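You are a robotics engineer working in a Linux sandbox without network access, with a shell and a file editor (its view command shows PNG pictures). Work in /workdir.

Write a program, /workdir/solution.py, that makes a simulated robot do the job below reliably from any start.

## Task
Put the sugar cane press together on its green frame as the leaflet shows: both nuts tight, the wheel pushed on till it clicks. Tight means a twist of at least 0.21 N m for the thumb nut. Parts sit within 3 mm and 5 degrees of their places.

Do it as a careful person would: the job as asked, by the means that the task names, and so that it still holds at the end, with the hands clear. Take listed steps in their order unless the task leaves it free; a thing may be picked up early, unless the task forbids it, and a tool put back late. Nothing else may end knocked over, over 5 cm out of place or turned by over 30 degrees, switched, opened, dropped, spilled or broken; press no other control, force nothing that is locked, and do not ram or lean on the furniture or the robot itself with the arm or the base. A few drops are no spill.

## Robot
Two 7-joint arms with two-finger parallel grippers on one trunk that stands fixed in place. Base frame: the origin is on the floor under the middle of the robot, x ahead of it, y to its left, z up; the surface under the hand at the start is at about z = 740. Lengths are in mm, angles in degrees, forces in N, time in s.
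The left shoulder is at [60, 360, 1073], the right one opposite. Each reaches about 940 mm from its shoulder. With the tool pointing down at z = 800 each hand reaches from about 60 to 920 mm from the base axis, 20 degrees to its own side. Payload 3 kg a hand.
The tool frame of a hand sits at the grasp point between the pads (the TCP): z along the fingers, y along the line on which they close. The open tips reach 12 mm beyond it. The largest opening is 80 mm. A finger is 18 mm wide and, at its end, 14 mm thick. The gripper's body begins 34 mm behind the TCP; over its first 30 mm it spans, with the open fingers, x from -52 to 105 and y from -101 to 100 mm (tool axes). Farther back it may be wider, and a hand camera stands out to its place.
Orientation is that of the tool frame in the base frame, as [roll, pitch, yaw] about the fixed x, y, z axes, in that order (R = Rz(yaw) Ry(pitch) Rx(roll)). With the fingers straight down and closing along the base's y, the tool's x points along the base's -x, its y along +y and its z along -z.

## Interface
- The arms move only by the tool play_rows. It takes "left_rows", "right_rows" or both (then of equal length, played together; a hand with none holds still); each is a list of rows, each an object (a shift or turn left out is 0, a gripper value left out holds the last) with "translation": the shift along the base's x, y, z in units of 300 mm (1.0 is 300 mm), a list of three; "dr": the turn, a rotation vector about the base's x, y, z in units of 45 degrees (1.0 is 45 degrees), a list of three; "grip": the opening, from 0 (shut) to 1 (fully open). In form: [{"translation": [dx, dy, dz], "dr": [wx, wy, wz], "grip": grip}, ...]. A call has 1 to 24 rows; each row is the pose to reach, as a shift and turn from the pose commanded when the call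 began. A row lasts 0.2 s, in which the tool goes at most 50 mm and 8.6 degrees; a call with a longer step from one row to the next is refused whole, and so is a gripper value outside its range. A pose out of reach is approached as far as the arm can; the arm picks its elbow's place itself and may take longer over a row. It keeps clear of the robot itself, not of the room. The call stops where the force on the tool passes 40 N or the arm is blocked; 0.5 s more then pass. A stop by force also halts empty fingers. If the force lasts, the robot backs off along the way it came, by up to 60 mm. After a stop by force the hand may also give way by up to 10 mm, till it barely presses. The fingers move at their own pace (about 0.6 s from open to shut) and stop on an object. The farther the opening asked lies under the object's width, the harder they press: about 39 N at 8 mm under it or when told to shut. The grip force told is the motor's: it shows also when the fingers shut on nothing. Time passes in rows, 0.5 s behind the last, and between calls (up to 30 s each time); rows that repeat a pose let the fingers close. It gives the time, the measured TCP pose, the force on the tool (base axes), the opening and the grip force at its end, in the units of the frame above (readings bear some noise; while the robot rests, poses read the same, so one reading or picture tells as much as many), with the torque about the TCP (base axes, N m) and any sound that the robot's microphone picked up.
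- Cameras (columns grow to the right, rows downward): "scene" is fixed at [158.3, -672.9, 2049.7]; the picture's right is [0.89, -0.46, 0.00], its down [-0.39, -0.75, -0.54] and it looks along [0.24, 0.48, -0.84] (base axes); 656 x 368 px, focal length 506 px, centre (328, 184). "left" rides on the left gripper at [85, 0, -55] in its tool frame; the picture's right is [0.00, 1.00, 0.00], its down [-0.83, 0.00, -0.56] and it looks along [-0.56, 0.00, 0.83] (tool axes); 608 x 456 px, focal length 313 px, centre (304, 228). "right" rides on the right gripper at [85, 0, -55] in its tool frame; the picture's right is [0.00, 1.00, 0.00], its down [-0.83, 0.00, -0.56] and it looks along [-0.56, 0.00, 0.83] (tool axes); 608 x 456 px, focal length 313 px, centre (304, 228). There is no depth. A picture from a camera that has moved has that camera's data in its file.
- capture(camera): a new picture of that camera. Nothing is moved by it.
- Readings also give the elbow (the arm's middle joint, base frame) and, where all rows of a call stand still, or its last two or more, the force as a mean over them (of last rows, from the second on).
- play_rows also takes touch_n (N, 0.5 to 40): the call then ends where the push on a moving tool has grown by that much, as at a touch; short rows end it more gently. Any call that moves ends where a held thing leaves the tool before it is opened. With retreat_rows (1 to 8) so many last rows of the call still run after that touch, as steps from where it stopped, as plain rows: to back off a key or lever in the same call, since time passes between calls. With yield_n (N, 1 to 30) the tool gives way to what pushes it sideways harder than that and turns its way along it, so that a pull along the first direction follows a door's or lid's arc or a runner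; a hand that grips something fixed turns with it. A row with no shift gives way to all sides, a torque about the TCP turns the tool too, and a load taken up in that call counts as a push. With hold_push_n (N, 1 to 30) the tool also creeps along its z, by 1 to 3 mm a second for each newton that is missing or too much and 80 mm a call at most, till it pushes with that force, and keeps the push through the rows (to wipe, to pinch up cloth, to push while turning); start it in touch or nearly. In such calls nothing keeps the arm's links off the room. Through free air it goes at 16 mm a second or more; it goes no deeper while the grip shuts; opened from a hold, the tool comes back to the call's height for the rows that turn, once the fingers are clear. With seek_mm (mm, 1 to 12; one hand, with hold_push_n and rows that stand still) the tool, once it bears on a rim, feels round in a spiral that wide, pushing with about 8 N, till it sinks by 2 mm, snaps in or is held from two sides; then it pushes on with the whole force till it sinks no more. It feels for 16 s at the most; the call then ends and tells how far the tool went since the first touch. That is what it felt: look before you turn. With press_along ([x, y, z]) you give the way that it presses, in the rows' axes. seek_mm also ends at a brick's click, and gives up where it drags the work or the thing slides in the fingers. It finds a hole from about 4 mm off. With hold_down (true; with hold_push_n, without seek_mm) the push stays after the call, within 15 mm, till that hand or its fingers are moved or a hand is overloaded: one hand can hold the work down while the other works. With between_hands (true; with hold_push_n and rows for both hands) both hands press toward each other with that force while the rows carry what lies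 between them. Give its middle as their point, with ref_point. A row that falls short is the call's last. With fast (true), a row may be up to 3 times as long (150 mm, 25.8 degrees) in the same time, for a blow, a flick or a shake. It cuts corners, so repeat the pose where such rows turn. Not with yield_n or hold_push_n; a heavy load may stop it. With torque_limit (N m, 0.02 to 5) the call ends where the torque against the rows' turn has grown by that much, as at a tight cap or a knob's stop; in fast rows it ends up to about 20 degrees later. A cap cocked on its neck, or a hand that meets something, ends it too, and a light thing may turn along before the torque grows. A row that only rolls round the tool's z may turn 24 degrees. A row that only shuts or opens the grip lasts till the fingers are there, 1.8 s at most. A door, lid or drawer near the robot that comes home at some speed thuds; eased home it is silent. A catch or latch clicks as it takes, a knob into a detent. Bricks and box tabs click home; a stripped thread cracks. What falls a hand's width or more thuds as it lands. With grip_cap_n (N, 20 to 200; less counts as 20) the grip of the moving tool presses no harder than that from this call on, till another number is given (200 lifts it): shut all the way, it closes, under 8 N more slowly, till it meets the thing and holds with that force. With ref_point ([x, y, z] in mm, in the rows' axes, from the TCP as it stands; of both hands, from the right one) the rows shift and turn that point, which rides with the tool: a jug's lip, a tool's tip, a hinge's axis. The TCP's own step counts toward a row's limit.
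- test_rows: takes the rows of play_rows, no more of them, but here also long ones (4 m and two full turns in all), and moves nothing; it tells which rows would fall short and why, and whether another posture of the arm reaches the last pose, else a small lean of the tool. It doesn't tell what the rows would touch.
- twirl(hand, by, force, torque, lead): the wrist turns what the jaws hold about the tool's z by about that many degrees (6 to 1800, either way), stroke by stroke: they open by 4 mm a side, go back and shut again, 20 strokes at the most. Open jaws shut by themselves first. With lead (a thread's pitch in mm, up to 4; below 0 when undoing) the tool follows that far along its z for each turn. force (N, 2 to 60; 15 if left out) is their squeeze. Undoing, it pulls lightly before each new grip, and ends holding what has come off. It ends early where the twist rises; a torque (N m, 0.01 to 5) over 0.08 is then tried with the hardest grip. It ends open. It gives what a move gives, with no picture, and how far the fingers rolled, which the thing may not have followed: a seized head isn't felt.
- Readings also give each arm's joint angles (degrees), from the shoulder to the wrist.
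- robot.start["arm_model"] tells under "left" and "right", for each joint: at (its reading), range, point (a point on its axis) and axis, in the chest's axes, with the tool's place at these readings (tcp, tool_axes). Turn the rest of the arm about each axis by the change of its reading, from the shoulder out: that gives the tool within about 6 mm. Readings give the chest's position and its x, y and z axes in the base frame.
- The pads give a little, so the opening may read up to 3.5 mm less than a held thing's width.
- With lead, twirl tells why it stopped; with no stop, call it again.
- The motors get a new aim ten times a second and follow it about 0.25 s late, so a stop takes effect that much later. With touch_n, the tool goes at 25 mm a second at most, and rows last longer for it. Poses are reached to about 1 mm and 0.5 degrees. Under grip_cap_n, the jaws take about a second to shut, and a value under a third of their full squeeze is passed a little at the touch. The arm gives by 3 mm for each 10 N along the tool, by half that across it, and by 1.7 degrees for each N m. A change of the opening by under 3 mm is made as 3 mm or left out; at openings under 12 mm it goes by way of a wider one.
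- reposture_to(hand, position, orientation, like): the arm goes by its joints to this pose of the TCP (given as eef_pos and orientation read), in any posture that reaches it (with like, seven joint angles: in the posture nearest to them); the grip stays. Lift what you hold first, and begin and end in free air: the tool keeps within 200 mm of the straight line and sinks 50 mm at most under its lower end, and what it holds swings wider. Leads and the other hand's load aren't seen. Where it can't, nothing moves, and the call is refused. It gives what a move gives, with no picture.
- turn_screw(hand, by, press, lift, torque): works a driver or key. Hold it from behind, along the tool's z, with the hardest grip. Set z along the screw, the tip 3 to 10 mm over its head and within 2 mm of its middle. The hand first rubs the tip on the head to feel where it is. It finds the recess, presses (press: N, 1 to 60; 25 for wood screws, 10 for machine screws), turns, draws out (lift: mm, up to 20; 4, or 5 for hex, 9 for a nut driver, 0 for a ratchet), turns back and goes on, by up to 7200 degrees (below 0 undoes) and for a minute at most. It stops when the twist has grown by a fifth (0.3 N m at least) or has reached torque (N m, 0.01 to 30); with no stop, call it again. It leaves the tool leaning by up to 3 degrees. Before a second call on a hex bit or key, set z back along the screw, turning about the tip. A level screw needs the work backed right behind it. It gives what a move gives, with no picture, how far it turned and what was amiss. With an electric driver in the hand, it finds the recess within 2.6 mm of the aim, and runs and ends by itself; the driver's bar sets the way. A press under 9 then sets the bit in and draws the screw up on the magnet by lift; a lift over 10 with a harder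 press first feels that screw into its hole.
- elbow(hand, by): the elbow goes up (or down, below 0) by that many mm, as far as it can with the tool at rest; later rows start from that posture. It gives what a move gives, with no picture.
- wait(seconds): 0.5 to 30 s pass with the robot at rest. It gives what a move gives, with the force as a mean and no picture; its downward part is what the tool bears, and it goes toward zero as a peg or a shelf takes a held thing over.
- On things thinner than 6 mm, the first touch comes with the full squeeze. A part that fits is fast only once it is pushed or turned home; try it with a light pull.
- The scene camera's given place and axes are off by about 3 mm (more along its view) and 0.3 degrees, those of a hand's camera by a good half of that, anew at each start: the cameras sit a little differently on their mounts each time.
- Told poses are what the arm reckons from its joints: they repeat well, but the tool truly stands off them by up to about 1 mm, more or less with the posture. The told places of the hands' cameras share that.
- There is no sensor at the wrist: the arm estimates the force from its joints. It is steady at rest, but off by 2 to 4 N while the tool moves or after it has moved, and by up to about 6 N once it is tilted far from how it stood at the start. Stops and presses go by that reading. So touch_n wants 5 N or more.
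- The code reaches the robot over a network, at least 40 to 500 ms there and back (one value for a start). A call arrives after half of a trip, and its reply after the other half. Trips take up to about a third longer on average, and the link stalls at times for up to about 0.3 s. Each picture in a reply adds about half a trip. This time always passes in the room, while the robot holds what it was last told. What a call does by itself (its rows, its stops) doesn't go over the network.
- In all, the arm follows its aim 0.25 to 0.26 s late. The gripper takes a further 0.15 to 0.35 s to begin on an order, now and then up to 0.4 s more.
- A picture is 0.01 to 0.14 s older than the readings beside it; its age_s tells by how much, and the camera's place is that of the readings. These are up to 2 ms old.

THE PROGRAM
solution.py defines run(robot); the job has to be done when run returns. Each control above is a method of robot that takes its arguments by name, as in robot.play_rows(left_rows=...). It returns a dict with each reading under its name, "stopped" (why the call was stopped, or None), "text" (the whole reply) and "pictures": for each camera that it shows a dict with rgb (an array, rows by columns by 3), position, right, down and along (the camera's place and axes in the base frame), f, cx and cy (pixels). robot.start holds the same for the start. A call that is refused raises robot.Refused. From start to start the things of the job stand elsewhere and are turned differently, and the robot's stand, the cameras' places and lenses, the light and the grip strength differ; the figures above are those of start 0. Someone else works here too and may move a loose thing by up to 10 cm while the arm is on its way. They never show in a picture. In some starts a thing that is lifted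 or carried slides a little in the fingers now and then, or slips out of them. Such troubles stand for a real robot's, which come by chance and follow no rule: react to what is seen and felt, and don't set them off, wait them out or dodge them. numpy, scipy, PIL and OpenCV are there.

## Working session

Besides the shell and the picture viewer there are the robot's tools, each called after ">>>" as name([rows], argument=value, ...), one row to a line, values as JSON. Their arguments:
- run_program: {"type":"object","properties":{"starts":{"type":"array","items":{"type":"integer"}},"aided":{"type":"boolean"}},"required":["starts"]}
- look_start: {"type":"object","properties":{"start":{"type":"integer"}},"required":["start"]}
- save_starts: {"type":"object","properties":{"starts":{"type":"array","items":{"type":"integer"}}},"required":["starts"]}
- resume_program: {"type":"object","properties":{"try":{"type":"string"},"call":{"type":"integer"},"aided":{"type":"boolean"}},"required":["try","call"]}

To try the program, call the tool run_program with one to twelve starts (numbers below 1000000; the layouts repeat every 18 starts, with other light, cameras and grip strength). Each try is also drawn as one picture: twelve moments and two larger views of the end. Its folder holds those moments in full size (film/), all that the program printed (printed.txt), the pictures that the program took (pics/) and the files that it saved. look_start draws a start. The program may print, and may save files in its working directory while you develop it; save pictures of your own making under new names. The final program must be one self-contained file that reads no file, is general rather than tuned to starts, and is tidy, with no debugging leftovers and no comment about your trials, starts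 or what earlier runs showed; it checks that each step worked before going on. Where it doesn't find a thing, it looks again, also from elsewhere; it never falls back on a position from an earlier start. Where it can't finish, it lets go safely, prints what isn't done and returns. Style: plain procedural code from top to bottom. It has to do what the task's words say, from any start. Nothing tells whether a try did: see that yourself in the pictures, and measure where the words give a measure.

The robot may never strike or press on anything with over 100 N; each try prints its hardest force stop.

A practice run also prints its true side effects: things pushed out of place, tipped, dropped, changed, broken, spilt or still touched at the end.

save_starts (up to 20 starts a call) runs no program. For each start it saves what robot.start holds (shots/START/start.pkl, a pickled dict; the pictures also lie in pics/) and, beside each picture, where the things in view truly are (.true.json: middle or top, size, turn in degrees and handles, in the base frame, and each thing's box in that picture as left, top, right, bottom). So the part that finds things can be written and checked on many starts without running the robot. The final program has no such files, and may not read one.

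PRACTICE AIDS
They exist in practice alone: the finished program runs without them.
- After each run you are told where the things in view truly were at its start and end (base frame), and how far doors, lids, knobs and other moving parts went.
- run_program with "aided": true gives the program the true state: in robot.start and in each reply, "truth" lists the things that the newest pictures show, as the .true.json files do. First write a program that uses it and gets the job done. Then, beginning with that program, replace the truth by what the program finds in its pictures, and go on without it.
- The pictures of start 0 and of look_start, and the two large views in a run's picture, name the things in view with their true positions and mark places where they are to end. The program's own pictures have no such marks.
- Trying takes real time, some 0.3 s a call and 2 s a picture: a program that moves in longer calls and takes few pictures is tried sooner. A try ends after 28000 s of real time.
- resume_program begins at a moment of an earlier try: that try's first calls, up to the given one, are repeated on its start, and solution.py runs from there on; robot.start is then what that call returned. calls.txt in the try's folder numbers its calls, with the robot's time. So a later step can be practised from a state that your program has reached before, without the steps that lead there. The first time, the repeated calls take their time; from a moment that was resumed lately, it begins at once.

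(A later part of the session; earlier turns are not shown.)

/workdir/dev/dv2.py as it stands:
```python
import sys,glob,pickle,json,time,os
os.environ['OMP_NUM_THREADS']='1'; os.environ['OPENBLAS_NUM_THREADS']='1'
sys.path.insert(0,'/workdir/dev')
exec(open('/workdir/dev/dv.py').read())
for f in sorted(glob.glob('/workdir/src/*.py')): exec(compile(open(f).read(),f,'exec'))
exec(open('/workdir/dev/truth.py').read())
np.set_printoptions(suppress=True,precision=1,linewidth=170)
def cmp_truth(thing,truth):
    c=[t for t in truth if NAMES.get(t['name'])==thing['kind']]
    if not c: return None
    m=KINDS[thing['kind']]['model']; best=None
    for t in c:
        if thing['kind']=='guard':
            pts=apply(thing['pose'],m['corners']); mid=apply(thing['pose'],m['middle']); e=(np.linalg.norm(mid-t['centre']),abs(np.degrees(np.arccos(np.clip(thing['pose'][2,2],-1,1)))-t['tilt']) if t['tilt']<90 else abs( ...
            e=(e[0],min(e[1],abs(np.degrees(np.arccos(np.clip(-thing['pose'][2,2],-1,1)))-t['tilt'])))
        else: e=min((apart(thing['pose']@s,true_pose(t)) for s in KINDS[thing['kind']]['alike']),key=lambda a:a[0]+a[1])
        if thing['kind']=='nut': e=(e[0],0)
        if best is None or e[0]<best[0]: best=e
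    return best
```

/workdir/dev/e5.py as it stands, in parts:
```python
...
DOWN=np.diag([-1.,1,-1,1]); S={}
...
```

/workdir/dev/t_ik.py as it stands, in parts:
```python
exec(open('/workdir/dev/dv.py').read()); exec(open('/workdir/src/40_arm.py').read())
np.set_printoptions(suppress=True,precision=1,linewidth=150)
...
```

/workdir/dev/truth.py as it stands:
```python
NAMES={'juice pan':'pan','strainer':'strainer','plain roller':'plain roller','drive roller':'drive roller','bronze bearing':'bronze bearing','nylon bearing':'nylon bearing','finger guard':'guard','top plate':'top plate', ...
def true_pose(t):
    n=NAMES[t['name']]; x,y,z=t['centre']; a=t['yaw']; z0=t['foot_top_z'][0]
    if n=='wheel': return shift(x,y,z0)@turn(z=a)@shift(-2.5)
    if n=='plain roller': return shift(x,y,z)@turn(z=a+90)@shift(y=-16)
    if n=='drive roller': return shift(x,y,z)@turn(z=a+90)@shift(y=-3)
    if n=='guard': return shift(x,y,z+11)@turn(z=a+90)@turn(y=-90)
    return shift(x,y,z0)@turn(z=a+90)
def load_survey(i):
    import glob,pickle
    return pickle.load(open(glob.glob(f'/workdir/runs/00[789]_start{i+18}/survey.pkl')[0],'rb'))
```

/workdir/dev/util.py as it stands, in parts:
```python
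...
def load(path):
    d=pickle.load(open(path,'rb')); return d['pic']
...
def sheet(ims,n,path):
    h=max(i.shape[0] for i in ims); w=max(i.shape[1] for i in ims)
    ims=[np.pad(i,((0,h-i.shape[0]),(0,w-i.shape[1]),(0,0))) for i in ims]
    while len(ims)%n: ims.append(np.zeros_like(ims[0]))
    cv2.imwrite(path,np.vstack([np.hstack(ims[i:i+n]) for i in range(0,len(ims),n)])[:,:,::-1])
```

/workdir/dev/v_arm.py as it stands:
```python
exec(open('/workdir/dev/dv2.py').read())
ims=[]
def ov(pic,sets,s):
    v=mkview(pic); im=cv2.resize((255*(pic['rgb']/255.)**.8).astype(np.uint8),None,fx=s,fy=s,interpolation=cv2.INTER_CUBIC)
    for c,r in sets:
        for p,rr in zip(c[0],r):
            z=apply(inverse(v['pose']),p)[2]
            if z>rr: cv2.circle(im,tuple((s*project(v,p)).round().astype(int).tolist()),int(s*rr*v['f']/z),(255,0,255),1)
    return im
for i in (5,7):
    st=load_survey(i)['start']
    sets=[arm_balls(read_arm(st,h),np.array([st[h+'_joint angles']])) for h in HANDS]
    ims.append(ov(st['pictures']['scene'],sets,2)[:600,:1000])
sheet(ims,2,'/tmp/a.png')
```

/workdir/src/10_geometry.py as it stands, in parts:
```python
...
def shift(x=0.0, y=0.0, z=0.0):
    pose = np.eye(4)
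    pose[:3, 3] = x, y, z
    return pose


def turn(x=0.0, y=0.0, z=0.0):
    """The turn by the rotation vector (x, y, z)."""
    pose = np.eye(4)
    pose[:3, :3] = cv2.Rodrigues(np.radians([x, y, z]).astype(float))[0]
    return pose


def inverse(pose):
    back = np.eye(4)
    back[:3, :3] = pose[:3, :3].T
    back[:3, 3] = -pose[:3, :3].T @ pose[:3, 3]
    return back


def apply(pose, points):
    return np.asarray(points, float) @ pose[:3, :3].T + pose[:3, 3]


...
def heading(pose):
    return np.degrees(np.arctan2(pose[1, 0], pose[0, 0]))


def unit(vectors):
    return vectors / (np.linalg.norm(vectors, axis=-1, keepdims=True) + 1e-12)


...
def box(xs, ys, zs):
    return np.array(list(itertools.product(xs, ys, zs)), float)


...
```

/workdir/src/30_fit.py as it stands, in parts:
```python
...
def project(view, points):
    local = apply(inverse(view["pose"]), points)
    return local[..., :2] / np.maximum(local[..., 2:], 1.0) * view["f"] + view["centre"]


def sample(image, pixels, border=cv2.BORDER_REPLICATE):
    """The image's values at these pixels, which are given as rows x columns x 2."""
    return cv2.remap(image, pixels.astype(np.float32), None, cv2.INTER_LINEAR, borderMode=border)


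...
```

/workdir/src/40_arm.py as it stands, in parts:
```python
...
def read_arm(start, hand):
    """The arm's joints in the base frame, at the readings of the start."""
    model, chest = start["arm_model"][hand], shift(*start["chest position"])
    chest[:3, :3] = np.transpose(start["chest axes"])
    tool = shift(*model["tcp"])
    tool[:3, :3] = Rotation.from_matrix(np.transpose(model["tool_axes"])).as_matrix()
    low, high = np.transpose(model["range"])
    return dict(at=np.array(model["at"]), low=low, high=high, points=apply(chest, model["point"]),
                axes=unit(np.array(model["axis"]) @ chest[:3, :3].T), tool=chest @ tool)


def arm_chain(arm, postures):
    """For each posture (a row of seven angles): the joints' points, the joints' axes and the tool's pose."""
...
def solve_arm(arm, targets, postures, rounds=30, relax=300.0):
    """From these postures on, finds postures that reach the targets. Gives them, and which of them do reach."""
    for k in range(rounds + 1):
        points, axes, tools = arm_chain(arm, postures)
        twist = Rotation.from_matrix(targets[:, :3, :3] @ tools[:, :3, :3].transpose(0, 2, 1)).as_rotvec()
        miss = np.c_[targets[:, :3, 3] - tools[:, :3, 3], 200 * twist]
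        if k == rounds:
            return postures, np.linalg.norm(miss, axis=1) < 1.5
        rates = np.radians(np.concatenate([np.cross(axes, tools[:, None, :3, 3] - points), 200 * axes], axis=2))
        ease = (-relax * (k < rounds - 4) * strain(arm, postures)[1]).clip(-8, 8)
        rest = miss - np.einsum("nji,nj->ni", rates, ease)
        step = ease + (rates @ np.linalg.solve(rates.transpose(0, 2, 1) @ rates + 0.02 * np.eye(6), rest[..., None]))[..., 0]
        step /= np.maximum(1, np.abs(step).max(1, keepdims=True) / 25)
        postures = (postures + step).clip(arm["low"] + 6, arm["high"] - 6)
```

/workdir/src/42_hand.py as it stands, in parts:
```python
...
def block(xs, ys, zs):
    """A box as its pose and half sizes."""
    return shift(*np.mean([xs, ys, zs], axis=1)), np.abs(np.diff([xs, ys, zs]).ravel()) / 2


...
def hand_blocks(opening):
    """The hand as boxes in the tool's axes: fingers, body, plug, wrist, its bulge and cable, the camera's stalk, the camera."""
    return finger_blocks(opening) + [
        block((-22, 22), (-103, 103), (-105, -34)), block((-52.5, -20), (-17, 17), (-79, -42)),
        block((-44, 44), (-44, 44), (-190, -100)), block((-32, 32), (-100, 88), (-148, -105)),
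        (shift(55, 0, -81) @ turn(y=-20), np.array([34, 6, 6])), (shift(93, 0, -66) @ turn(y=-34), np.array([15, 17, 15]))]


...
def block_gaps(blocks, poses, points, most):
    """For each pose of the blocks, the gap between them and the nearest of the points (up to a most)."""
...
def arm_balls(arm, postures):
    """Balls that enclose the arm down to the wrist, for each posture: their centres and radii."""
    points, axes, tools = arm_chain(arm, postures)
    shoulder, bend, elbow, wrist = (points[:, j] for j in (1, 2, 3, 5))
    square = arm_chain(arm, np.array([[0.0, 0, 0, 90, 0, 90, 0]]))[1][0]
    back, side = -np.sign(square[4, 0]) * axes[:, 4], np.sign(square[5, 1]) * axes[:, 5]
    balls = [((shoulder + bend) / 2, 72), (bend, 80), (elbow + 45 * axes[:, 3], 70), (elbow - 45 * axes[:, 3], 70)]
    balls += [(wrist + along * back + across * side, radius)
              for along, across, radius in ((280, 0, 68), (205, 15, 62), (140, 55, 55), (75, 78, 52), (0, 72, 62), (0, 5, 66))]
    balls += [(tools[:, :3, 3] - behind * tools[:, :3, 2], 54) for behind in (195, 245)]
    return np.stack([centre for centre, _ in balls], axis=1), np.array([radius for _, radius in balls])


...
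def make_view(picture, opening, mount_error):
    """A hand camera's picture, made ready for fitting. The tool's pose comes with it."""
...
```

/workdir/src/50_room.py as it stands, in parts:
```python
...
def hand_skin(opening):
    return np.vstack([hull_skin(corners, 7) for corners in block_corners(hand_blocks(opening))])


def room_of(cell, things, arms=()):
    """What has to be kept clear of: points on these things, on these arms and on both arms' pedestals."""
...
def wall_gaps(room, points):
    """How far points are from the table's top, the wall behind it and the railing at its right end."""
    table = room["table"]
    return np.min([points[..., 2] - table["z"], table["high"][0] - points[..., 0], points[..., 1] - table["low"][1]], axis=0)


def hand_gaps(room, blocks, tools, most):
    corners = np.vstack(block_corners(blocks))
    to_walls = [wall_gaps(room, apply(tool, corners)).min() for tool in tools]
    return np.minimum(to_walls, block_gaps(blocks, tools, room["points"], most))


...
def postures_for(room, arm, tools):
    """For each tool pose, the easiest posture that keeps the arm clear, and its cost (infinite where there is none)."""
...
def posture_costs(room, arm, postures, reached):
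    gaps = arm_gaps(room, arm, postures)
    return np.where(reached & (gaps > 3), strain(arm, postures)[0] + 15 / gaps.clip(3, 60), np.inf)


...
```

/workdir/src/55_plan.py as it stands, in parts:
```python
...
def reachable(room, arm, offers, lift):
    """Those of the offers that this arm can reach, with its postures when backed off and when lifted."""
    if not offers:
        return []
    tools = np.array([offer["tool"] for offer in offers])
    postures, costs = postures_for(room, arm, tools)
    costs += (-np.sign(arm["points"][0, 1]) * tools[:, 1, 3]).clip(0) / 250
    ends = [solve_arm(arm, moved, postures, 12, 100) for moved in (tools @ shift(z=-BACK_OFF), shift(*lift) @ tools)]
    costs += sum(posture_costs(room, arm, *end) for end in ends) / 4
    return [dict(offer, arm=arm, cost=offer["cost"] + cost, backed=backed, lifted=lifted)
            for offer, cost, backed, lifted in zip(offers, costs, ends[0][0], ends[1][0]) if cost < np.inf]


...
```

View /tmp/a.png

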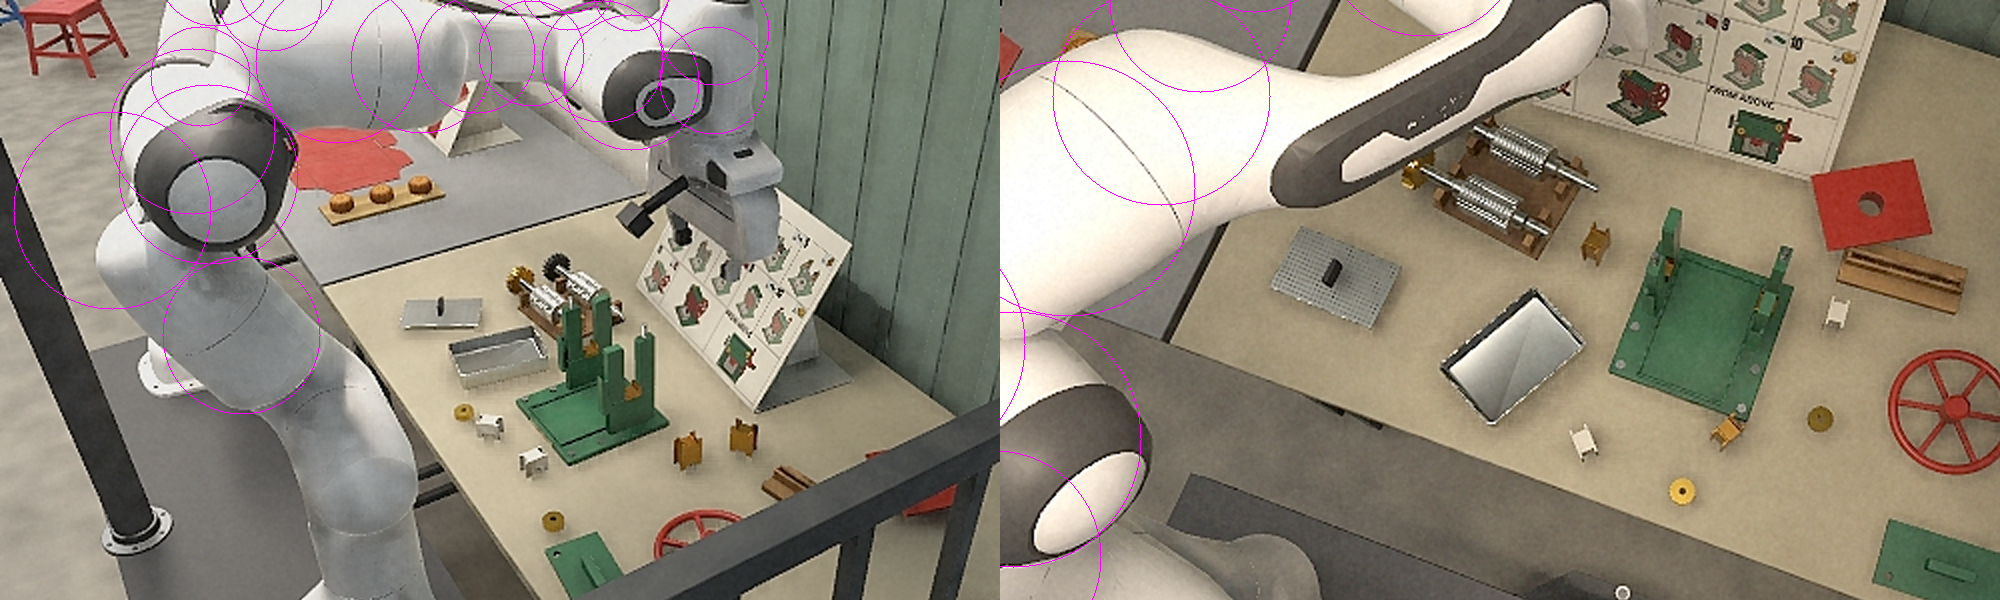

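```bash
cd /workdir
python - <<'EOF'
p='src/42_hand.py'; s=open(p).read()
s=s.replace('''    square = arm_chain(arm, np.array([[0.0, 0, 0, 90, 0, 90, 0]]))[1][0]
    back, side = -np.sign(square[4, 0]) * axes[:, 4], np.sign(square[5, 1]) * axes[:, 5]
''','''    back, side = arm["side"] * axes[:, 4], -arm["side"] * axes[:, 5]
''')
s=s.replace('block((-32, 32), (-100, 88), (-148, -105))','block((-32, 32), (-95, 95), (-148, -105))')
open(p,'w').write(s)
p='src/40_arm.py'; s=open(p).read()
s=s.replace('return dict(at=np.array','return dict(hand=hand, side=1 if hand == "left" else -1, at=np.array')
s=s.replace('arm["low"] + 6, arm["high"] - 6','arm["low"] + 3, arm["high"] - 3')
open(p,'w').write(s)
p='src/55_plan.py'; s=open(p).read()
s=s.replace('-np.sign(arm["points"][0, 1]) *','-arm["side"] *')
open(p,'w').write(s)
EOF
sed -i 's/for i in (5,7)/for i in (7,9)/' dev/v_arm.py; python dev/v_arm.py
cat > dev/t_dbg3.py <<'EOF'
__name__='x'
exec(open('/workdir/dev/t_plan.py').read())
what=KINDS['guard']
for n,g in enumerate(what['grips']):
    if n>=28: print(n,g['pose'][:3,3],g['pose'][:3,2],g['width'])
# where is the railing?
ims=[]
for i in (5,9):
    d=load_survey(i); print(pickle.load(open(f'/workdir/dev/known{i}.pkl','rb'))[0]['pose'][:3,3])
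    for s in ('s1','s2'): ims.append((255*(d[s]['pic']['rgb']/255.)**.7).astype(np.uint8))
sheet(ims,2,'/tmp/b.png')
EOF
python dev/t_dbg3.py
```

```text
28 [  0. -25.  44.] [ 0.  -0.5 -0.9] 5
29 [  0. -25.  44.] [ 0.   0.5 -0.9] 5
30 [ 2.   0.  31.6] [-1.  0.  0.] 36.8
31 [ 2.   0.  31.6] [-1.  0.  0.] 36.8
32 [ 2.  39.1  0. ] [-1.  0.  0.] 51.8
33 [ 2.  39.1  0. ] [-1.   0.   0.3] 51.8
34 [ 2.  39.1  0. ] [-1.   0.  -0.3] 51.8
35 [ 2.  39.1  0. ] [-1.  0.  0.] 51.8
36 [ 2.  39.1  0. ] [-1.   0.  -0.3] 51.8
37 [ 2.  39.1  0. ] [-1.   0.   0.3] 51.8
38 [-17.   0.   0.] [1. 0. 0.] 38
39 [-17.   0.   0.] [1. 0. 0.] 38
40 [-17.   0.   0.] [1. 0. 0.] 38
41 [-17.   0.   0.] [1. 0. 0.] 38
[ 513.6 -111.6  739.8]
[566.   89.7 738.5]
```

View /tmp/a.png

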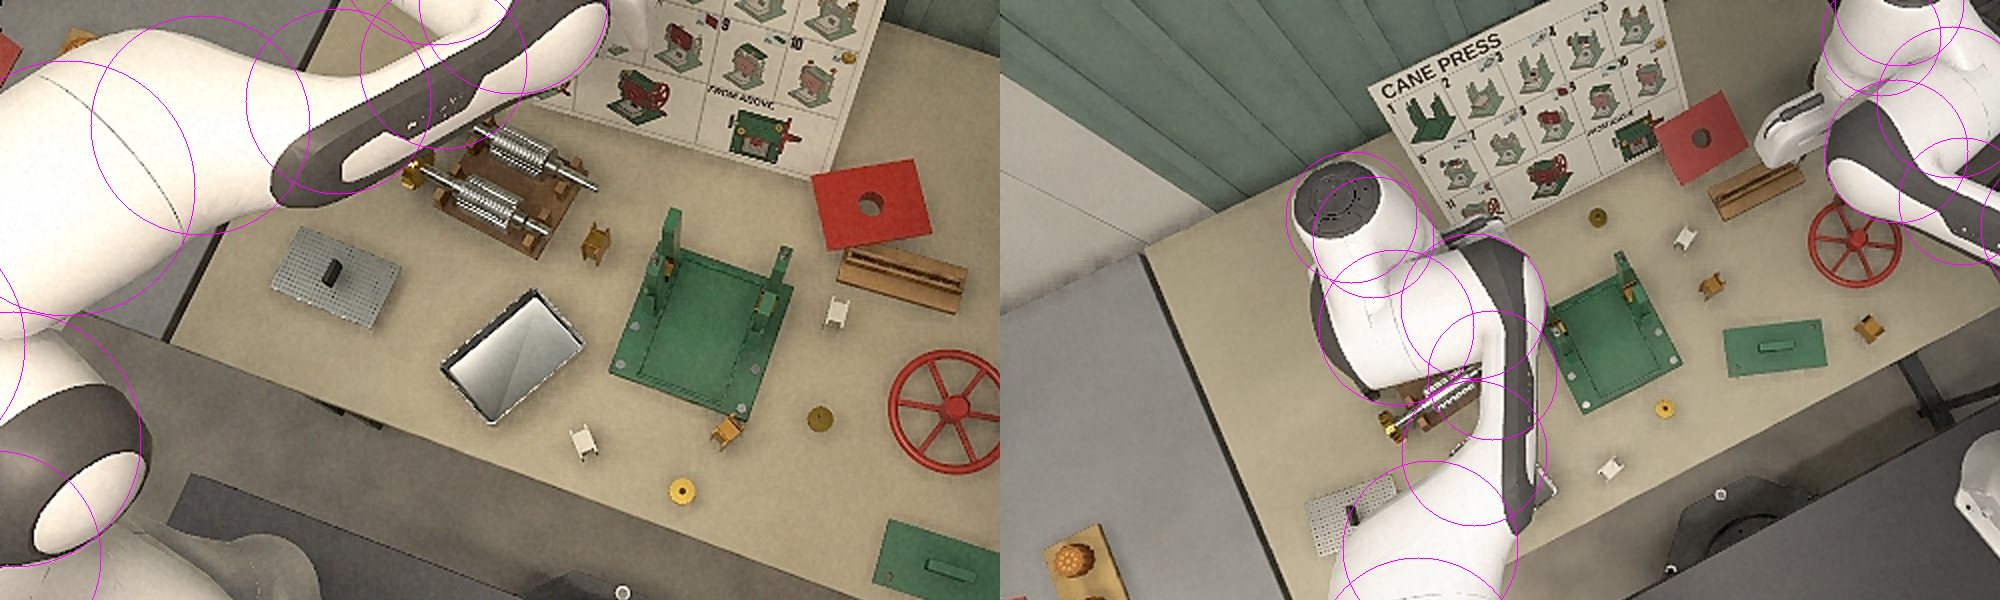

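View /tmp/b.png

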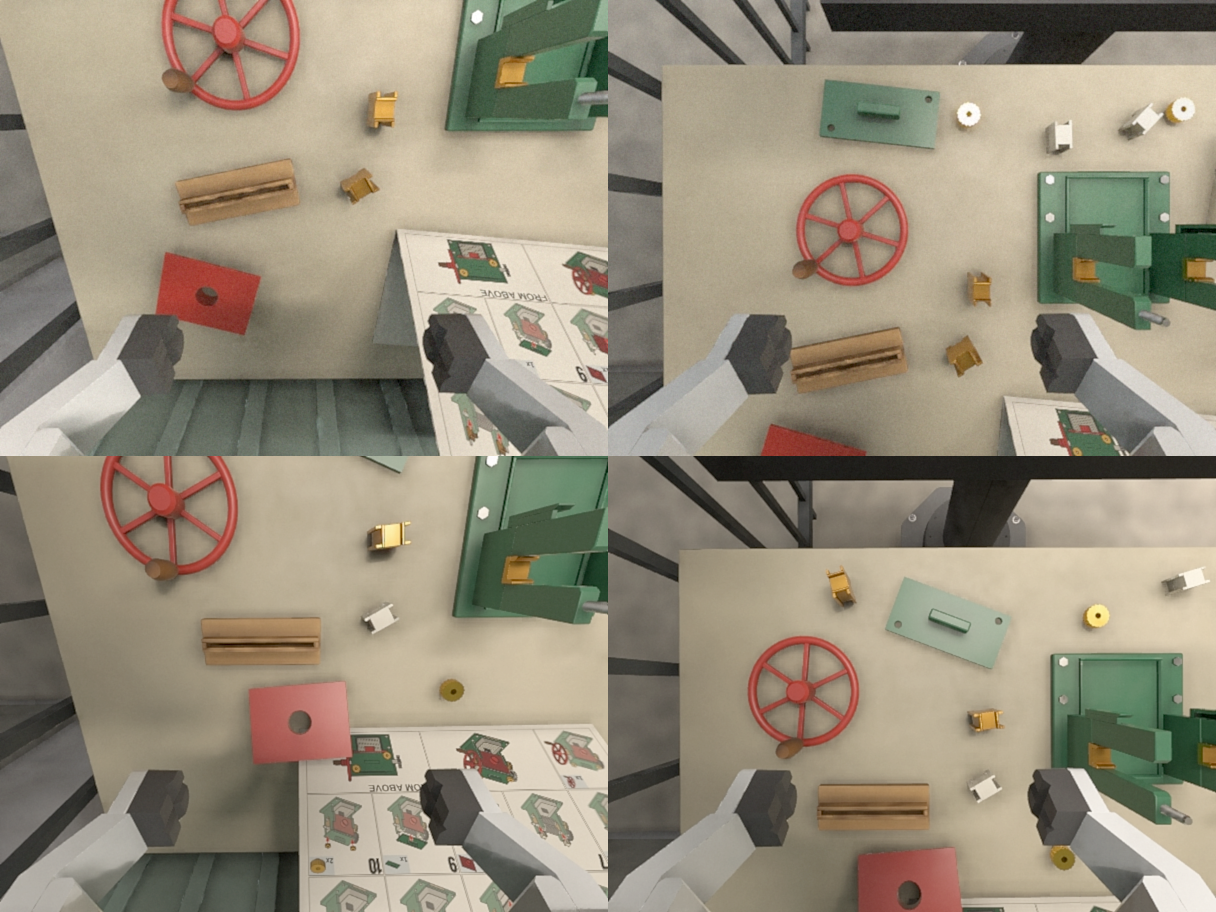

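```bash
cd /workdir && cat > dev/t_rail.py <<'EOF'
exec(open('/workdir/dev/dv2.py').read())
for i in (5,9,12,2):
    d=load_survey(i); F=pickle.load(open(f'/workdir/dev/known{i}.pkl','rb'))[0]['pose']
    vs=[make_view(d[s]['pic'],80,np.eye(4)) for s in ('s0','s1','s2')]; res=[]
    for D in range(600,800,5):
        xs=np.arange(-350,350,2.); zs=np.arange(-350,100,5.)
        P=np.dstack([*np.broadcast_arrays(xs[None]+F[0,3],F[1,3]-D,zs[:,None]+740)]); prof=[]
        for v in vs:
            eye=v['pose'][:3,3]; t=(740-eye[2])/(P[...,2]-eye[2]); onT=(eye[1]+t*(P[...,1]-eye[1])>F[1,3]-605)&(P[...,2]<740)
            s=sample(np.dstack([v['tone'].mean(2),np.ones(v['blind'].shape,np.float32)]),project(v,P),cv2.BORDER_CONSTANT); w=(s[...,1]>.99)&~onT
            prof.append(np.where(w.sum(0)>5,(s[...,0]*w).sum(0)/(w.sum(0)+1e-9),np.nan))
        c=[]
        for a,b in ((0,1),(0,2),(1,2)):
            m=np.isfinite(prof[a]+prof[b]); 
            if m.sum()>60: c.append(np.corrcoef(prof[a][m],prof[b][m])[0,1])
        res.append((round(np.mean(c),2) if c else 0,D,len(c)))
    print(i,sorted(res)[::-1][:4])
EOF
python dev/t_rail.py
```

```text
5 [(np.float64(0.24), 695, 1), (np.float64(0.24), 690, 1), (np.float64(0.24), 680, 1), (np.float64(0.24), 675, 1)]
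9 [(np.float64(0.17), 750, 3), (np.float64(0.16), 755, 3), (np.float64(0.16), 745, 3), (np.float64(0.16), 740, 3)]
12 [(np.float64(0.59), 715, 1), (np.float64(0.58), 740, 1), (np.float64(0.58), 735, 1), (np.float64(0.58), 730, 1)]
2 [(np.float64(-0.22), 770, 1), (np.float64(-0.23), 775, 1), (np.float64(-0.24), 785, 1), (np.float64(-0.24), 780, 1)]
```

```bash
cd /workdir && cat > src/45_grips.py <<'EOF'


# ---------------------------------------------------------------- how the parts are held, and where they go

X, Y, Z = np.eye(3)


def grips(points, closing, toward, width, lean=0, cost=0.0, short=0.0, seats=True):
    """Tool poses in a part's axes. The fingers close along one axis and point along another, or lean up to so far about
    the first; the TCP stays short of the point by so much. seats: whether the part can be fitted with such a grip."""
    found = []
    for point, side, angle in itertools.product(points, BOTH, range(-lean, lean + 1, 15)):
        pose = shift(*point)
        pose[:3, :3] = np.c_[np.cross(side * closing, toward), side * closing, toward]
        found.append(dict(pose=pose @ turn(y=angle) @ shift(z=-short), width=width, cost=cost + (angle / 30) ** 2, seats=seats))
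    return found


def handling(name, ways, stops, lets):
    """ways: the grips; each gets the openings that clear the part, with the gap left. stops: where the part waits
    over its seat while the camera lines it up. lets: where it may be let go of, from its seat, each with a cost."""
    path, skin = [shift(z=-back) for back in (0, 6, 15, 30)], KINDS[name]["model"]["skin"]
    for way in ways:
        gaps = [(opening, block_gaps(hand_blocks(opening), way["pose"] @ path, skin, 8).min())
                for opening in way["width"] + np.array([14, 9, 5])]
        way["openings"] = [(opening, gap) for opening, gap in gaps if gap > 1]
    KINDS[name].update(grips=[way for way in ways if way["openings"]], stops=stops, lets=lets)


def describe_handling():
    def heights(*values):
        return [shift(z=value) for value in values]

    def drops(*values):
        return [(shift(z=value), value / 10) for value in values]

    handling("pan", grips([(-73.3, 0, 21)], X, -Z, 1.5, 30) + grips([(45, 47, 21), (-45, 47, 21)], Y, -Z, 1.5, 30, 1.5),
             heights(175, 16), drops(0))
    handling("strainer", grips([(0, 0, 30)], X, -Z, 7.8, 30), heights(175, 38),
             [(shift(x=-58) @ turn(y=-tilt) @ shift(x=58), tilt / 10) for tilt in (9, 12, 15, 18)])
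    for name, stops in (("plain roller", heights(125, 14)), ("drive roller", heights(75, 14))):
        handling(name, grips([(0, 12, 3)], X, -Z, 48.6, 30) + grips([(0, 0, 3), (0, 22, 3)], X, -Z, 48.6, 30, 0.5), stops, drops(0))
    handling("bronze bearing", grips(box((5, -5), (0,), (38, 41)), Y, -Z, 21, 45, short=4)
             + grips([(0, 0, 36)], X, -Z, 36, 45, 1, 4, False), heights(115, 84), drops(0, 4, 8))
    handling("nylon bearing", grips([(0, 0, 23)], Y, -Z, 21, 45, short=4) + grips([(0, 0, 20)], X, -Z, 36, 45, 1, 4, False),
             heights(66, 35), drops(0, 4, 8, 12))
    funnel = [way for a in range(0, 180, 45) for way in grips([(-15, 0, 0)], turn(x=a)[:3, 1], X, 38, 30, 3, 4)]
    handling("guard", grips([(0, 0, 44)], X, -Z, 5, 30) + grips([(0, 25, 44), (0, -25, 44)], X, -Z, 5, 30, 0.7) + funnel
             + grips([(1, 0, 31.3)], Z, -X, 37.4, 45, 0.5, 4) + grips([(1, 38.8, 0)], Y, -X, 52.4, 45, 0.5, 4),
             [shift(-2, 0, 138), shift(-1, 0, 64)], drops(0, 5, 10))
    handling("top plate", grips([(0, 0, 20)], X, -Z, 14, 30, short=4), heights(50, 29), drops(0))
    handling("nut", grips([(0, 0, 15.5)], Y, -Z, 29.2) + grips([(0, 0, 11)], Y, -Z, 29.2, 45, 1, 6.5, False), heights(45, 21), drops(0))
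    handling("wheel", [way for a in range(0, 180, 30) for way in grips([(0, 0, 22)], turn(z=a)[:3, 1], -Z, 30.2, 15, short=4)],
             heights(70, 27), [(turn(z=a), 0) for a in range(0, 360, 30)])


describe_handling()

# The leaflet's steps, in its order: the part and its seat in the frame's axes.
STEPS = [("pan", shift(-36, 0, 10)), ("strainer", shift(-36, 0, 11.5)), ("plain roller", shift(z=84)),
         ("bronze bearing", shift(0, 63, 85)), ("bronze bearing", shift(0, -63, 85)), ("drive roller", shift(z=134)),
         ("nylon bearing", shift(0, 63, 133)), ("nylon bearing", shift(0, -63, 133)), ("guard", shift(-43.1, 0, 110)),
         ("top plate", shift(z=164)), ("nut", shift(-26, 63, 172)), ("nut", shift(26, -63, 172)),
         ("wheel", shift(0, -85, 134) @ turn(x=90))]
PARTS = [name for name, _ in STEPS]
EOF
cat > src/55_plan.py <<'EOF'


# ---------------------------------------------------------------- choosing hands, grips and postures

BACK_OFF = 110
LIFT = 60 * Z


def stations(cell, thing, places, lift, numbers):
    """The ways in which a hand can hold the thing at one of these places (pose, cost), by the grips of these numbers.
    Open, it comes or leaves along its fingers; shut, it comes or leaves by the lift, a shift in the base frame."""
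    what, room = KINDS[thing["kind"]], room_of(cell, [other for other in cell["things"] if other is not thing])
    offers, around = [], []
    for place, _ in places:
        near = room["tree"].query_ball_point(place[:3, 3], what["model"]["radius"] + 220)
        around.append(dict(room, points=room["points"][near]))
    for number in numbers:
        grip = what["grips"][number]
        shut, opened = hand_blocks(grip["width"]), [hand_blocks(opening) for opening, _ in grip["openings"]]
        for ((place, cost), near), same in itertools.product(zip(places, around), what["alike"]):
            tool = place @ same @ grip["pose"]
            if tool[2, 2] > 0.1 or hand_gaps(near, opened[-1], [tool], 1)[0] < 0.5:
                continue
            gap = hand_gaps(near, shut, [shift(*lift * part) @ tool for part in (0.1, 0.25, 0.5, 1)], 10).min()
            path, best = [tool @ shift(z=-back) for back in (0, 20, 50, 80, BACK_OFF)], (np.inf, 0)
            for blocks, (opening, own_gap) in zip(opened, grip["openings"]):
                if gap > 0.5 and 3 / own_gap + 4 / gap < best[0]:
                    least = min(gap, hand_gaps(near, blocks, path, 10).min())
                    best = min(best, (3 / own_gap + 4 / least if least > 0.5 else np.inf, opening))
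            if best[0] < np.inf:
                offers.append(dict(thing=thing, number=number, grip=grip, place=place, same=same, tool=tool, opening=best[1],
                                   cost=cost + grip["cost"] / 2 + best[0]))
    offers = sorted(offers, key=lambda offer: offer["cost"])[:400]
    return [station for arm in cell["arms"].values() for station in reachable(room, arm, offers, lift)]


def reachable(room, arm, offers, lift):
    """Those of the offers that this arm can reach, with its postures when backed off and when lifted."""
    if not offers:
        return []
    tools = np.array([offer["tool"] for offer in offers])
    postures, costs = postures_for(room, arm, tools)
    costs += (-arm["side"] * tools[:, 1, 3]).clip(0) / 250
    ends = [solve_arm(arm, moved, postures, 12, 100) for moved in (tools @ shift(z=-BACK_OFF), shift(*lift) @ tools)]
    costs += sum(posture_costs(room, arm, *end) for end in ends) / 4
    return [dict(offer, arm=arm, cost=offer["cost"] + cost, backed=backed, lifted=lifted)
            for offer, cost, backed, lifted in zip(offers, costs, ends[0][0], ends[1][0]) if cost < np.inf]


def pick_stations(cell, thing):
    return stations(cell, thing, [(thing["pose"], 0)], LIFT, range(len(KINDS[thing["kind"]]["grips"])))


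def seat_stations(cell, thing, seat):
    what, seat = KINDS[thing["kind"]], cell["frame"]["pose"] @ seat
    return stations(cell, thing, [(seat @ let, cost) for let, cost in what["lets"]], seat[:3, :3] @ what["stops"][0][:3, 3],
                    [number for number, grip in enumerate(what["grips"]) if grip["seats"]])


def cheapest(found):
    """The cheapest station for each hand and grip, the best first."""
    best = {}
    for station in sorted(found, key=lambda station: station["cost"]):
        best.setdefault((station["arm"]["hand"], station["number"]), station)
    return best


def best_plan(plans):
    return min(filter(None, plans), key=lambda plan: plan["cost"], default=None)


def direct_plan(picks, puts):
    """The best pick and put by the same hand and grip, if there is one."""
    puts = cheapest(puts)
    return best_plan(dict(pick=pick, put=puts[key], cost=pick["cost"] + puts[key]["cost"])
                     for key, pick in cheapest(picks).items() if key in puts)


def handover_plan(cell, picks, puts):
    """The best pick by one hand and put by the other, with the way in which they meet, if there is one."""
    pairs = [(pick, put) for pick in cheapest(picks).values() for put in cheapest(puts).values() if pick["arm"] is not put["arm"]]
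    plans = []
    for pick, put in sorted(pairs, key=lambda pair: pair[0]["cost"] + pair[1]["cost"])[:150]:
        giver = np.vstack([hand_skin(opening) for opening in (pick["grip"]["width"], pick["opening"])])
        for same in KINDS[pick["thing"]["kind"]]["alike"]:
            between = inverse(pick["grip"]["pose"]) @ pick["same"].T @ same @ put["grip"]["pose"]
            path = [between @ shift(z=-back) for back in (0, 25, 60)] + [shift(z=back) @ between for back in (25, 60)]
            gap = block_gaps(hand_blocks(put["grip"]["openings"][0][0]), path, giver, 15).min()
            meeting = gap > 3 and meeting_for(cell, pick["thing"], pick["arm"], put["arm"], between)
            if meeting:
                plans.append(dict(pick=pick, put=put, meeting=meeting, cost=pick["cost"] + put["cost"] + meeting["cost"] + 12 / gap + 4))
        if len(plans) >= 5:
            break
    return best_plan(plans)


def meeting_for(cell, thing, giver, taker, between):
    """Where two hands can meet, if the taker's tool stands like this to the giver's."""
    left, right = (Z, between[:3, 2])[::giver["side"]]
    across = unit(right - left + 1e-3 * X)
    up = unit(np.cross(np.cross(across, -left - right + 1e-3 * (X + Y)), across))
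    level = np.eye(4)
    level[:3, :3] = np.cross(across, up), across, up
    spots = box((480, 580), (-120, 0, 120), (cell["table"]["z"] + 340,))
    gives = np.array([shift(*spot) @ turn(*angles) @ level for spot in spots for angles in box((0, 30, -30), (0, -35), (0,))])
    room = room_of(cell, [other for other in cell["things"] if other is not thing])
    (give, give_costs), (take, take_costs) = postures_for(room, giver, gives), postures_for(room, taker, gives @ between)
    (ones, radii), (others, _) = arm_balls(giver, give), arm_balls(taker, take)
    gaps = (np.linalg.norm(ones[:, :, None] - others[:, None], axis=3) - radii - radii[:, None]).min((1, 2))
    backed, reached = solve_arm(taker, gives @ between @ shift(z=-BACK_OFF), take, 12, 100)
    costs = np.where(reached & (gaps > 25), give_costs + take_costs + 60 / gaps.clip(25), np.inf)
    k = costs.argmin()
    return dict(cost=costs[k], give=give[k], backed=backed[k], between=between) if costs[k] < np.inf else None


def free_places(cell, thing):
    """Places on the table, away from the press, where the thing could be put down: (pose, cost)."""
    what, frame = KINDS[thing["kind"]], cell["frame"]["pose"]
    flat = cKDTree(room_of(cell, [other for other in cell["things"] if other is not thing])["points"][:, :2])
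    local = box(np.arange(-220, 260, 15), np.arange(-480, 530, 15), (0,))
    spots, span = apply(frame, local), np.linalg.norm(apply(what["rests"][0], what["model"]["corners"])[:, :2], axis=1).max()
    free = np.minimum(flat.query(spots[:, :2])[0], spots[:, 0] - cell["table"]["low"][0] - 15) - span
    costs = 40 / free.clip(8, 70) + np.linalg.norm(spots - thing["pose"][:3, 3], axis=1) / 400
    costs[(free < 8) | ((np.abs(local[:, 1] - 10) < 190) & (local[:, 0] > -140))] = np.inf
    places = []
    while len(places) < 24 and costs.min() < np.inf:
        spot = spots[costs.argmin()]
        places += [(shift(*spot) @ turn(z=yaw) @ what["rests"][0], costs.min()) for yaw in range(0, 360 // min(len(what["alike"]), 2), 45)]
        costs[np.linalg.norm(spots - spot, axis=1) < 130] = np.inf
    return places


def park_plan(cell, thing):
    """The best way to put the thing down elsewhere, so that it can be taken from there when its turn comes."""
    picks, places = list(cheapest(pick_stations(cell, thing)).values())[:8], free_places(cell, thing)
    if not picks or not places:
        return None
    later, seat = at_its_turn(cell, thing)
    puts = cheapest(seat_stations(later, thing, seat))
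    numbers = {station["number"] for station in list(puts.values())[:4]}
    onward = [s for s in stations(later, thing, places, LIFT, numbers) if (s["arm"]["hand"], s["number"]) in puts]
    onward = onward or [dict(s, cost=s["cost"] + 6) for s in stations(later, thing, places, LIFT, {pick["number"] for pick in picks})]
    places = [(place, cost + min(s["cost"] for s in onward if s["place"] is place))
              for place, cost in places if any(s["place"] is place for s in onward)]
    plan = direct_plan(picks, stations(cell, thing, places, LIFT, {pick["number"] for pick in picks}))
    return plan and dict(plan, aside=True)


def at_its_turn(cell, thing):
    """The cell as it will be when this part's turn comes, and the part's seat."""
    earlier = STEPS[:PARTS.index(thing["kind"])]
    things = [other for other in cell["things"] if other is thing or other["kind"] not in dict(earlier)]
    things += [dict(kind=name, pose=cell["frame"]["pose"] @ seat) for name, seat in earlier]
    return dict(cell, things=things), dict(STEPS)[thing["kind"]]


def seat_plan(cell, things, seat):
    """The best way to get one of these like things into the seat."""
    picks, puts = [pick for thing in things for pick in pick_stations(cell, thing)], seat_stations(cell, things[0], seat)
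    return direct_plan(picks, puts) or handover_plan(cell, picks, puts)


def lies_badly(cell, thing):
    """Whether a part lies in the way of the work, or will be hard to get at when its turn comes."""
    x, y, _ = apply(inverse(cell["frame"]["pose"]) @ thing["pose"], KINDS[thing["kind"]]["model"]["skin"]).T
    if ((np.abs(x + 33) < 80) & (np.abs(y) < 70)).any():
        return True
    later, seat = at_its_turn(cell, thing)
    plan = seat_plan(later, [thing], seat)
    return not plan or plan["pick"]["cost"] > 7 or ("meeting" in plan and thing["kind"] != "guard")
EOF
cat > dev/t_plan.py <<'EOF'
exec(open('/workdir/dev/dv2.py').read())
def mkcell(i):
    d=load_survey(i); things=pickle.load(open(f'/workdir/dev/known{i}.pkl','rb')); F=things[0]['pose']
    cell=dict(things=things,frame=things[0],table=dict(z=F[2,3],low=F[:2,3]+(-265,-603),high=F[:2,3]+(445,605)),arms={})
    for h,home in (('left',(350,500,1130)),('right',(380,-330,1130))):
        a=read_arm(d['start'],h); a.update(opening=80,load=None,now=shift(*home)@DOWN)
        q,ok=solve_arm(a,np.array([a['now']]),np.array([[0,0,0,110,0,70,0.]])); a['home']=a['posture']=q[0]; cell['arms'][h]=a
    return cell
def desc(s):
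    return f"{s['arm']['hand'][0]}#{s['number']} c{s['cost']:.1f} o{s['opening']-s['grip']['width']:.0f} t{np.degrees(np.arccos(-s['tool'][2,2].clip(-1,1))):.0f}"
def pdesc(p): return 'NONE' if not p else desc(p['pick'])+(f" HAND{p['meeting']['cost']:.1f} " if 'meeting' in p else ' > ')+desc(p['put'])
if __name__=='__main__':
  for i in map(int,sys.argv[1:]):
    cell=mkcell(i); out=[]; T0=time.time(); F=cell['frame']['pose']
    bad=[t for t in cell['things'] if t['kind'] in PARTS and lies_badly(cell,t)]; T1=time.time()
    for k,(name,seat) in enumerate(STEPS):
        for t in list(bad):
            t0=time.time(); p=park_plan(cell,t)
            if p:
                bad=[b for b in bad if b is not t]; t['pose']=p['put']['place']; out.append(f"PARK{k} {t['kind'][:6]} {pdesc(p)} {(inverse(F)@t['pose'])[:2,3].round()} {time.time()-t0:.0f}s")
        loose=[t for t in cell['things'] if t['kind']==name and not t.get('seated')]
        p=seat_plan(cell,loose,seat); thing=p['pick']['thing'] if p else loose[0]; bad=[b for b in bad if b is not thing]
        if len(sys.argv)==2 or not p or 'meeting' in p or p['pick']['cost']>6.5 or p['put']['cost']>(12 if 'nyl' in name else 7): out.append(f'{name[:6]} {pdesc(p)}')
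        thing.update(seated=True,pose=F@seat)
    print(i,f'{T1-T0:.0f}+{time.time()-T1:.0f}s',' | '.join(out),flush=True)
EOF
python dev/t_plan.py 8; python dev/t_plan.py 0 1 2 3 4 5 6 7 > /tmp/s1.txt 2>&1 &
python dev/t_plan.py 9 10 11 12 13 14 15 16 17 > /tmp/s2.txt 2>&1; wait; cat /tmp/s1.txt /tmp/s2.txt
```

```text
8 17+19s pan l#2 c1.4 o14 t0 > l#2 c1.9 o14 t0 | strain l#7 c1.2 o14 t1 > l#7 c3.8 o14 t15 | plain  l#1 c1.5 o14 t15 > l#1 c1.9 o14 t0 | bronze l#17 c1.5 o14 t0 > l#17 c2.3 o14 t0 | bronze r#52 c1.4 o14 t0 > r#52 c2.4 o14 t0 | drive  l#1 c1.2 o14 t0 > l#1 c1.2 o14 t15 | nylon  r#3 c1.3 o14 t0 > r#3 c5.2 o14 t0 | nylon  r#10 c1.4 o14 t0 > r#10 c4.9 o14 t0 | guard r#7 c1.2 o14 t6 > r#7 c3.5 o5 t0 | top pl r#4 c2.3 o14 t0 > r#4 c1.6 o14 t0 | nut l#1 c2.4 o14 t0 > l#1 c2.1 o14 t0 | nut r#0 c2.4 o14 t0 > r#0 c2.1 o14 t0 | wheel r#14 c1.5 o14 t15 > r#14 c1.7 o14 t83
0 13+19s guard NONE
1 20+28s PARK0 nut l#6 c3.4 o14 t15 > l#6 c7.7 o14 t15 [230. 255.] 8s | guard r#65 c2.5 o9 t15 HAND1.1 l#2 c3.5 o5 t0
2 20+22s nylon  NONE | guard r#60 c1.9 o9 t5 HAND1.1 l#32 c3.9 o14 t90
3 16+25s PARK0 nut l#4 c4.6 o14 t15 > l#4 c7.3 o14 t15 [ 95. 495.] 6s | nylon  NONE | guard r#65 c2.4 o9 t14 HAND1.1 l#2 c3.5 o5 t0
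4 15+26s PARK0 nut l#1 c2.2 o14 t0 > l#1 c6.7 o14 t0 [-85. 300.] 8s | guard r#57 c1.9 o9 t1 HAND1.1 l#35 c4.0 o14 t90
5 16+20s PARK0 bronze r#59 c1.9 o14 t0 > r#59 c4.4 o14 t0 [   5. -180.] 3s | guard r#57 c1.9 o9 t1 HAND1.1 l#32 c4.2 o14 t90
6 13+14s 
7 23+24s PARK0 bronze l#59 c1.8 o14 t0 > l#59 c5.8 o14 t0 [ 20. 495.] 2s | PARK0 nylon  r#24 c2.3 o9 t0 > r#24 c5.1 o14 t0 [  20. -180.] 3s | guard r#66 c2.3 o14 t2 HAND1.2 l#2 c3.5 o5 t0
9 17+26s guard r#66 c2.2 o14 t22 HAND1.2 l#2 c3.5 o5 t0 | nut NONE
10 18+29s PARK0 nut l#6 c3.3 o14 t15 > l#6 c8.5 o14 t15 [ -85. -180.] 7s | nylon  NONE | guard r#66 c2.3 o14 t2 HAND1.2 l#2 c3.5 o5 t0
11 18+27s PARK0 nut l#1 c2.3 o14 t0 > l#1 c6.3 o14 t0 [-85. 240.] 8s | guard r#57 c1.9 o9 t1 HAND1.1 l#35 c4.1 o14 t90
12 14+18s PARK0 nylon  l#2 c2.4 o14 t15 > l#2 c5.3 o14 t15 [-175.  120.] 2s | guard r#59 c2.5 o14 t11 HAND1.1 l#32 c4.1 o14 t90
13 15+30s PARK0 nut r#13 c4.1 o14 t15 > r#13 c7.0 o14 t15 [ 140. -195.] 6s | PARK0 nut l#5 c3.1 o14 t0 > l#5 c7.1 o14 t0 [ 65. 450.] 6s | PARK0 nylon  l#6 c4.4 o14 t45 > l#6 c6.9 o14 t45 [-10. 525.] 2s | guard r#57 c1.9 o9 t5 HAND1.1 l#35 c4.0 o14 t90
14 14+22s PARK0 nut l#6 c3.1 o14 t15 > l#6 c7.9 o14 t15 [215. 345.] 7s
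15 17+19s guard r#59 c2.4 o14 t15 HAND1.1 l#32 c3.9 o14 t90
16 13+44s PARK0 nut l#0 c2.9 o14 t0 > l#0 c6.4 o14 t0 [  5. 450.] 6s
17 21+26s PARK0 strain l#8 c2.7 o14 t15 > l#8 c5.3 o14 t15 [-100.  495.] 2s | PARK0 bronze l#58 c2.0 o14 t15 > l#58 c5.3 o14 t15 [230. 255.] 3s | guard r#65 c2.8 o9 t14 HAND1.2 l#2 c3.6 o5 t0
```

```bash
cd /workdir && cat > dev/t_dbg2.py <<'EOF'
__name__='x'
exec(open('/workdir/dev/t_plan.py').read())
_r=reachable
def reachable(room,arm,offers,lift):
    if offers and V:
        res=[]
        for sw,rel in ((0,300),(35,0),(-35,0)):
            seeds=np.array([(-sw*.7,0,sw,110,0,70,r) for r in (-130,-45,40)],float)
            tools=np.repeat([o['tool'] for o in offers],3,0)
            q,ok=solve_arm(arm,tools,np.tile(seeds,(len(offers),1)),relax=rel)
            c,r=arm_balls(arm,q); g=np.minimum(room['tree'].query(c)[0],wall_gaps(room,c))-r; k=np.argmax(g.min(1)-1000*~ok); o=offers[k//3]
            print('   ',arm['hand'],len(offers),'#',o['number'],'c %.1f'%o['cost'],o['tool'][:3,2],ok[k],q[k].round(),g[k].min().round(),g[k].argmin())
    return _r(room,arm,offers,lift)
for i,name,c in [(0,'guard',702),(2,'nylon bearing',633),(3,'nylon bearing',775),(9,'nut',720),(10,'nylon bearing',546)]:
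    cell=mkcell(i); F=cell['frame']['pose']; V=True
    t=min([t for t in cell['things'] if t['kind']==name],key=lambda t:abs(t['pose'][0,3]-c))
    print(i,name,(inverse(F)@t['pose'])[:3,3],round(heading(t['pose']))); print('  ->',len(pick_stations(cell,t)),len(free_places(cell,t)))
EOF
python dev/t_dbg2.py
```

```text
0 guard [ 87.4 -29.1  23.4] -24
    left 3 # 67 c 1.9 [-0.2 -0.1 -1. ] True [27. 74.  1. 43. 13. 72. 55.] 10.0 8
    left 3 # 67 c 1.9 [-0.2 -0.1 -1. ] True [ 13.  78.  33.  42. -20.  73.  64.] 9.0 8
    left 3 # 67 c 1.9 [-0.2 -0.1 -1. ] True [ 36.  76. -23.  41.  37.  76.  49.] 13.0 8
    right 3 # 67 c 1.9 [-0.2 -0.1 -1. ] True [27. 81.  2. 28. -4. 86. -5.] 14.0 9
    right 3 # 67 c 1.9 [-0.2 -0.1 -1. ] True [ 20.  84.  28.  26. -29.  88.  -0.] 16.0 8
    right 3 # 67 c 1.9 [-0.2 -0.1 -1. ] True [ 30.  82. -10.  27.   9.  87.  -7.] 13.0 9
  -> 0 24
2 nylon bearing [119.4 -85.5  -0.1] 148
  -> 0 24
3 nylon bearing [113.3 -61.4   0.7] 104
    left 2 # 17 c 1.5 [-0.  0. -1.] False [  28.   92.    2.   11.   -2.   76. -138.] -3.0 9
    left 2 # 24 c 1.5 [-0.  0. -1.] False [  25.   78.    8.   37.   -9.   65. -136.] -6.0 8
    left 2 # 17 c 1.5 [-0.  0. -1.] False [  28.   92.   -3.   11.    3.   76. -139.] -3.0 9
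    right 2 # 17 c 1.5 [-0.  0. -1.] True [  21.   75.   11.   43.  -11.   63. -165.] -11.0 9
    right 2 # 17 c 1.5 [-0.  0. -1.] True [  12.   79.   32.   41.  -35.   66. -159.] -11.0 8
    right 2 # 24 c 1.5 [-0.  0. -1.] True [  26.   75.   -2.   43.    2.   62. -169.] -15.0 9
  -> 0 24
9 nut [154.2 -77.1  -0.2] 15
    left 38 # 13 c 2.5 [-0.3 -0.1 -1. ] True [25. 72.  1. 47.  9. 72. 37.] 38.0 8
    left 38 # 13 c 2.5 [-0.3 -0.1 -1. ] True [18. 73. 16. 47. -7. 72. 42.] 33.0 8
    left 38 # 6 c 2.5 [-0.3 -0.1 -1. ] True [ 33.  74. -16.  46.  26.  75.  31.] 43.0 9
    right 38 # 6 c 2.5 [-0.2  0.1 -1. ] True [26. 82.  2. 30.  8. 80. 40.] 31.0 8
    right 38 # 6 c 2.5 [-0.2  0.1 -1. ] True [22. 83. 16. 29. -6. 80. 43.] 30.0 8
    right 38 # 13 c 2.5 [-0.2  0.1 -1. ] True [ 32.  84. -20.  26.  30.  83.  36.] 33.0 8
  -> 0 24
10 nylon bearing [ -17.2 -151.9   -0.7] 90
  -> 0 24
```

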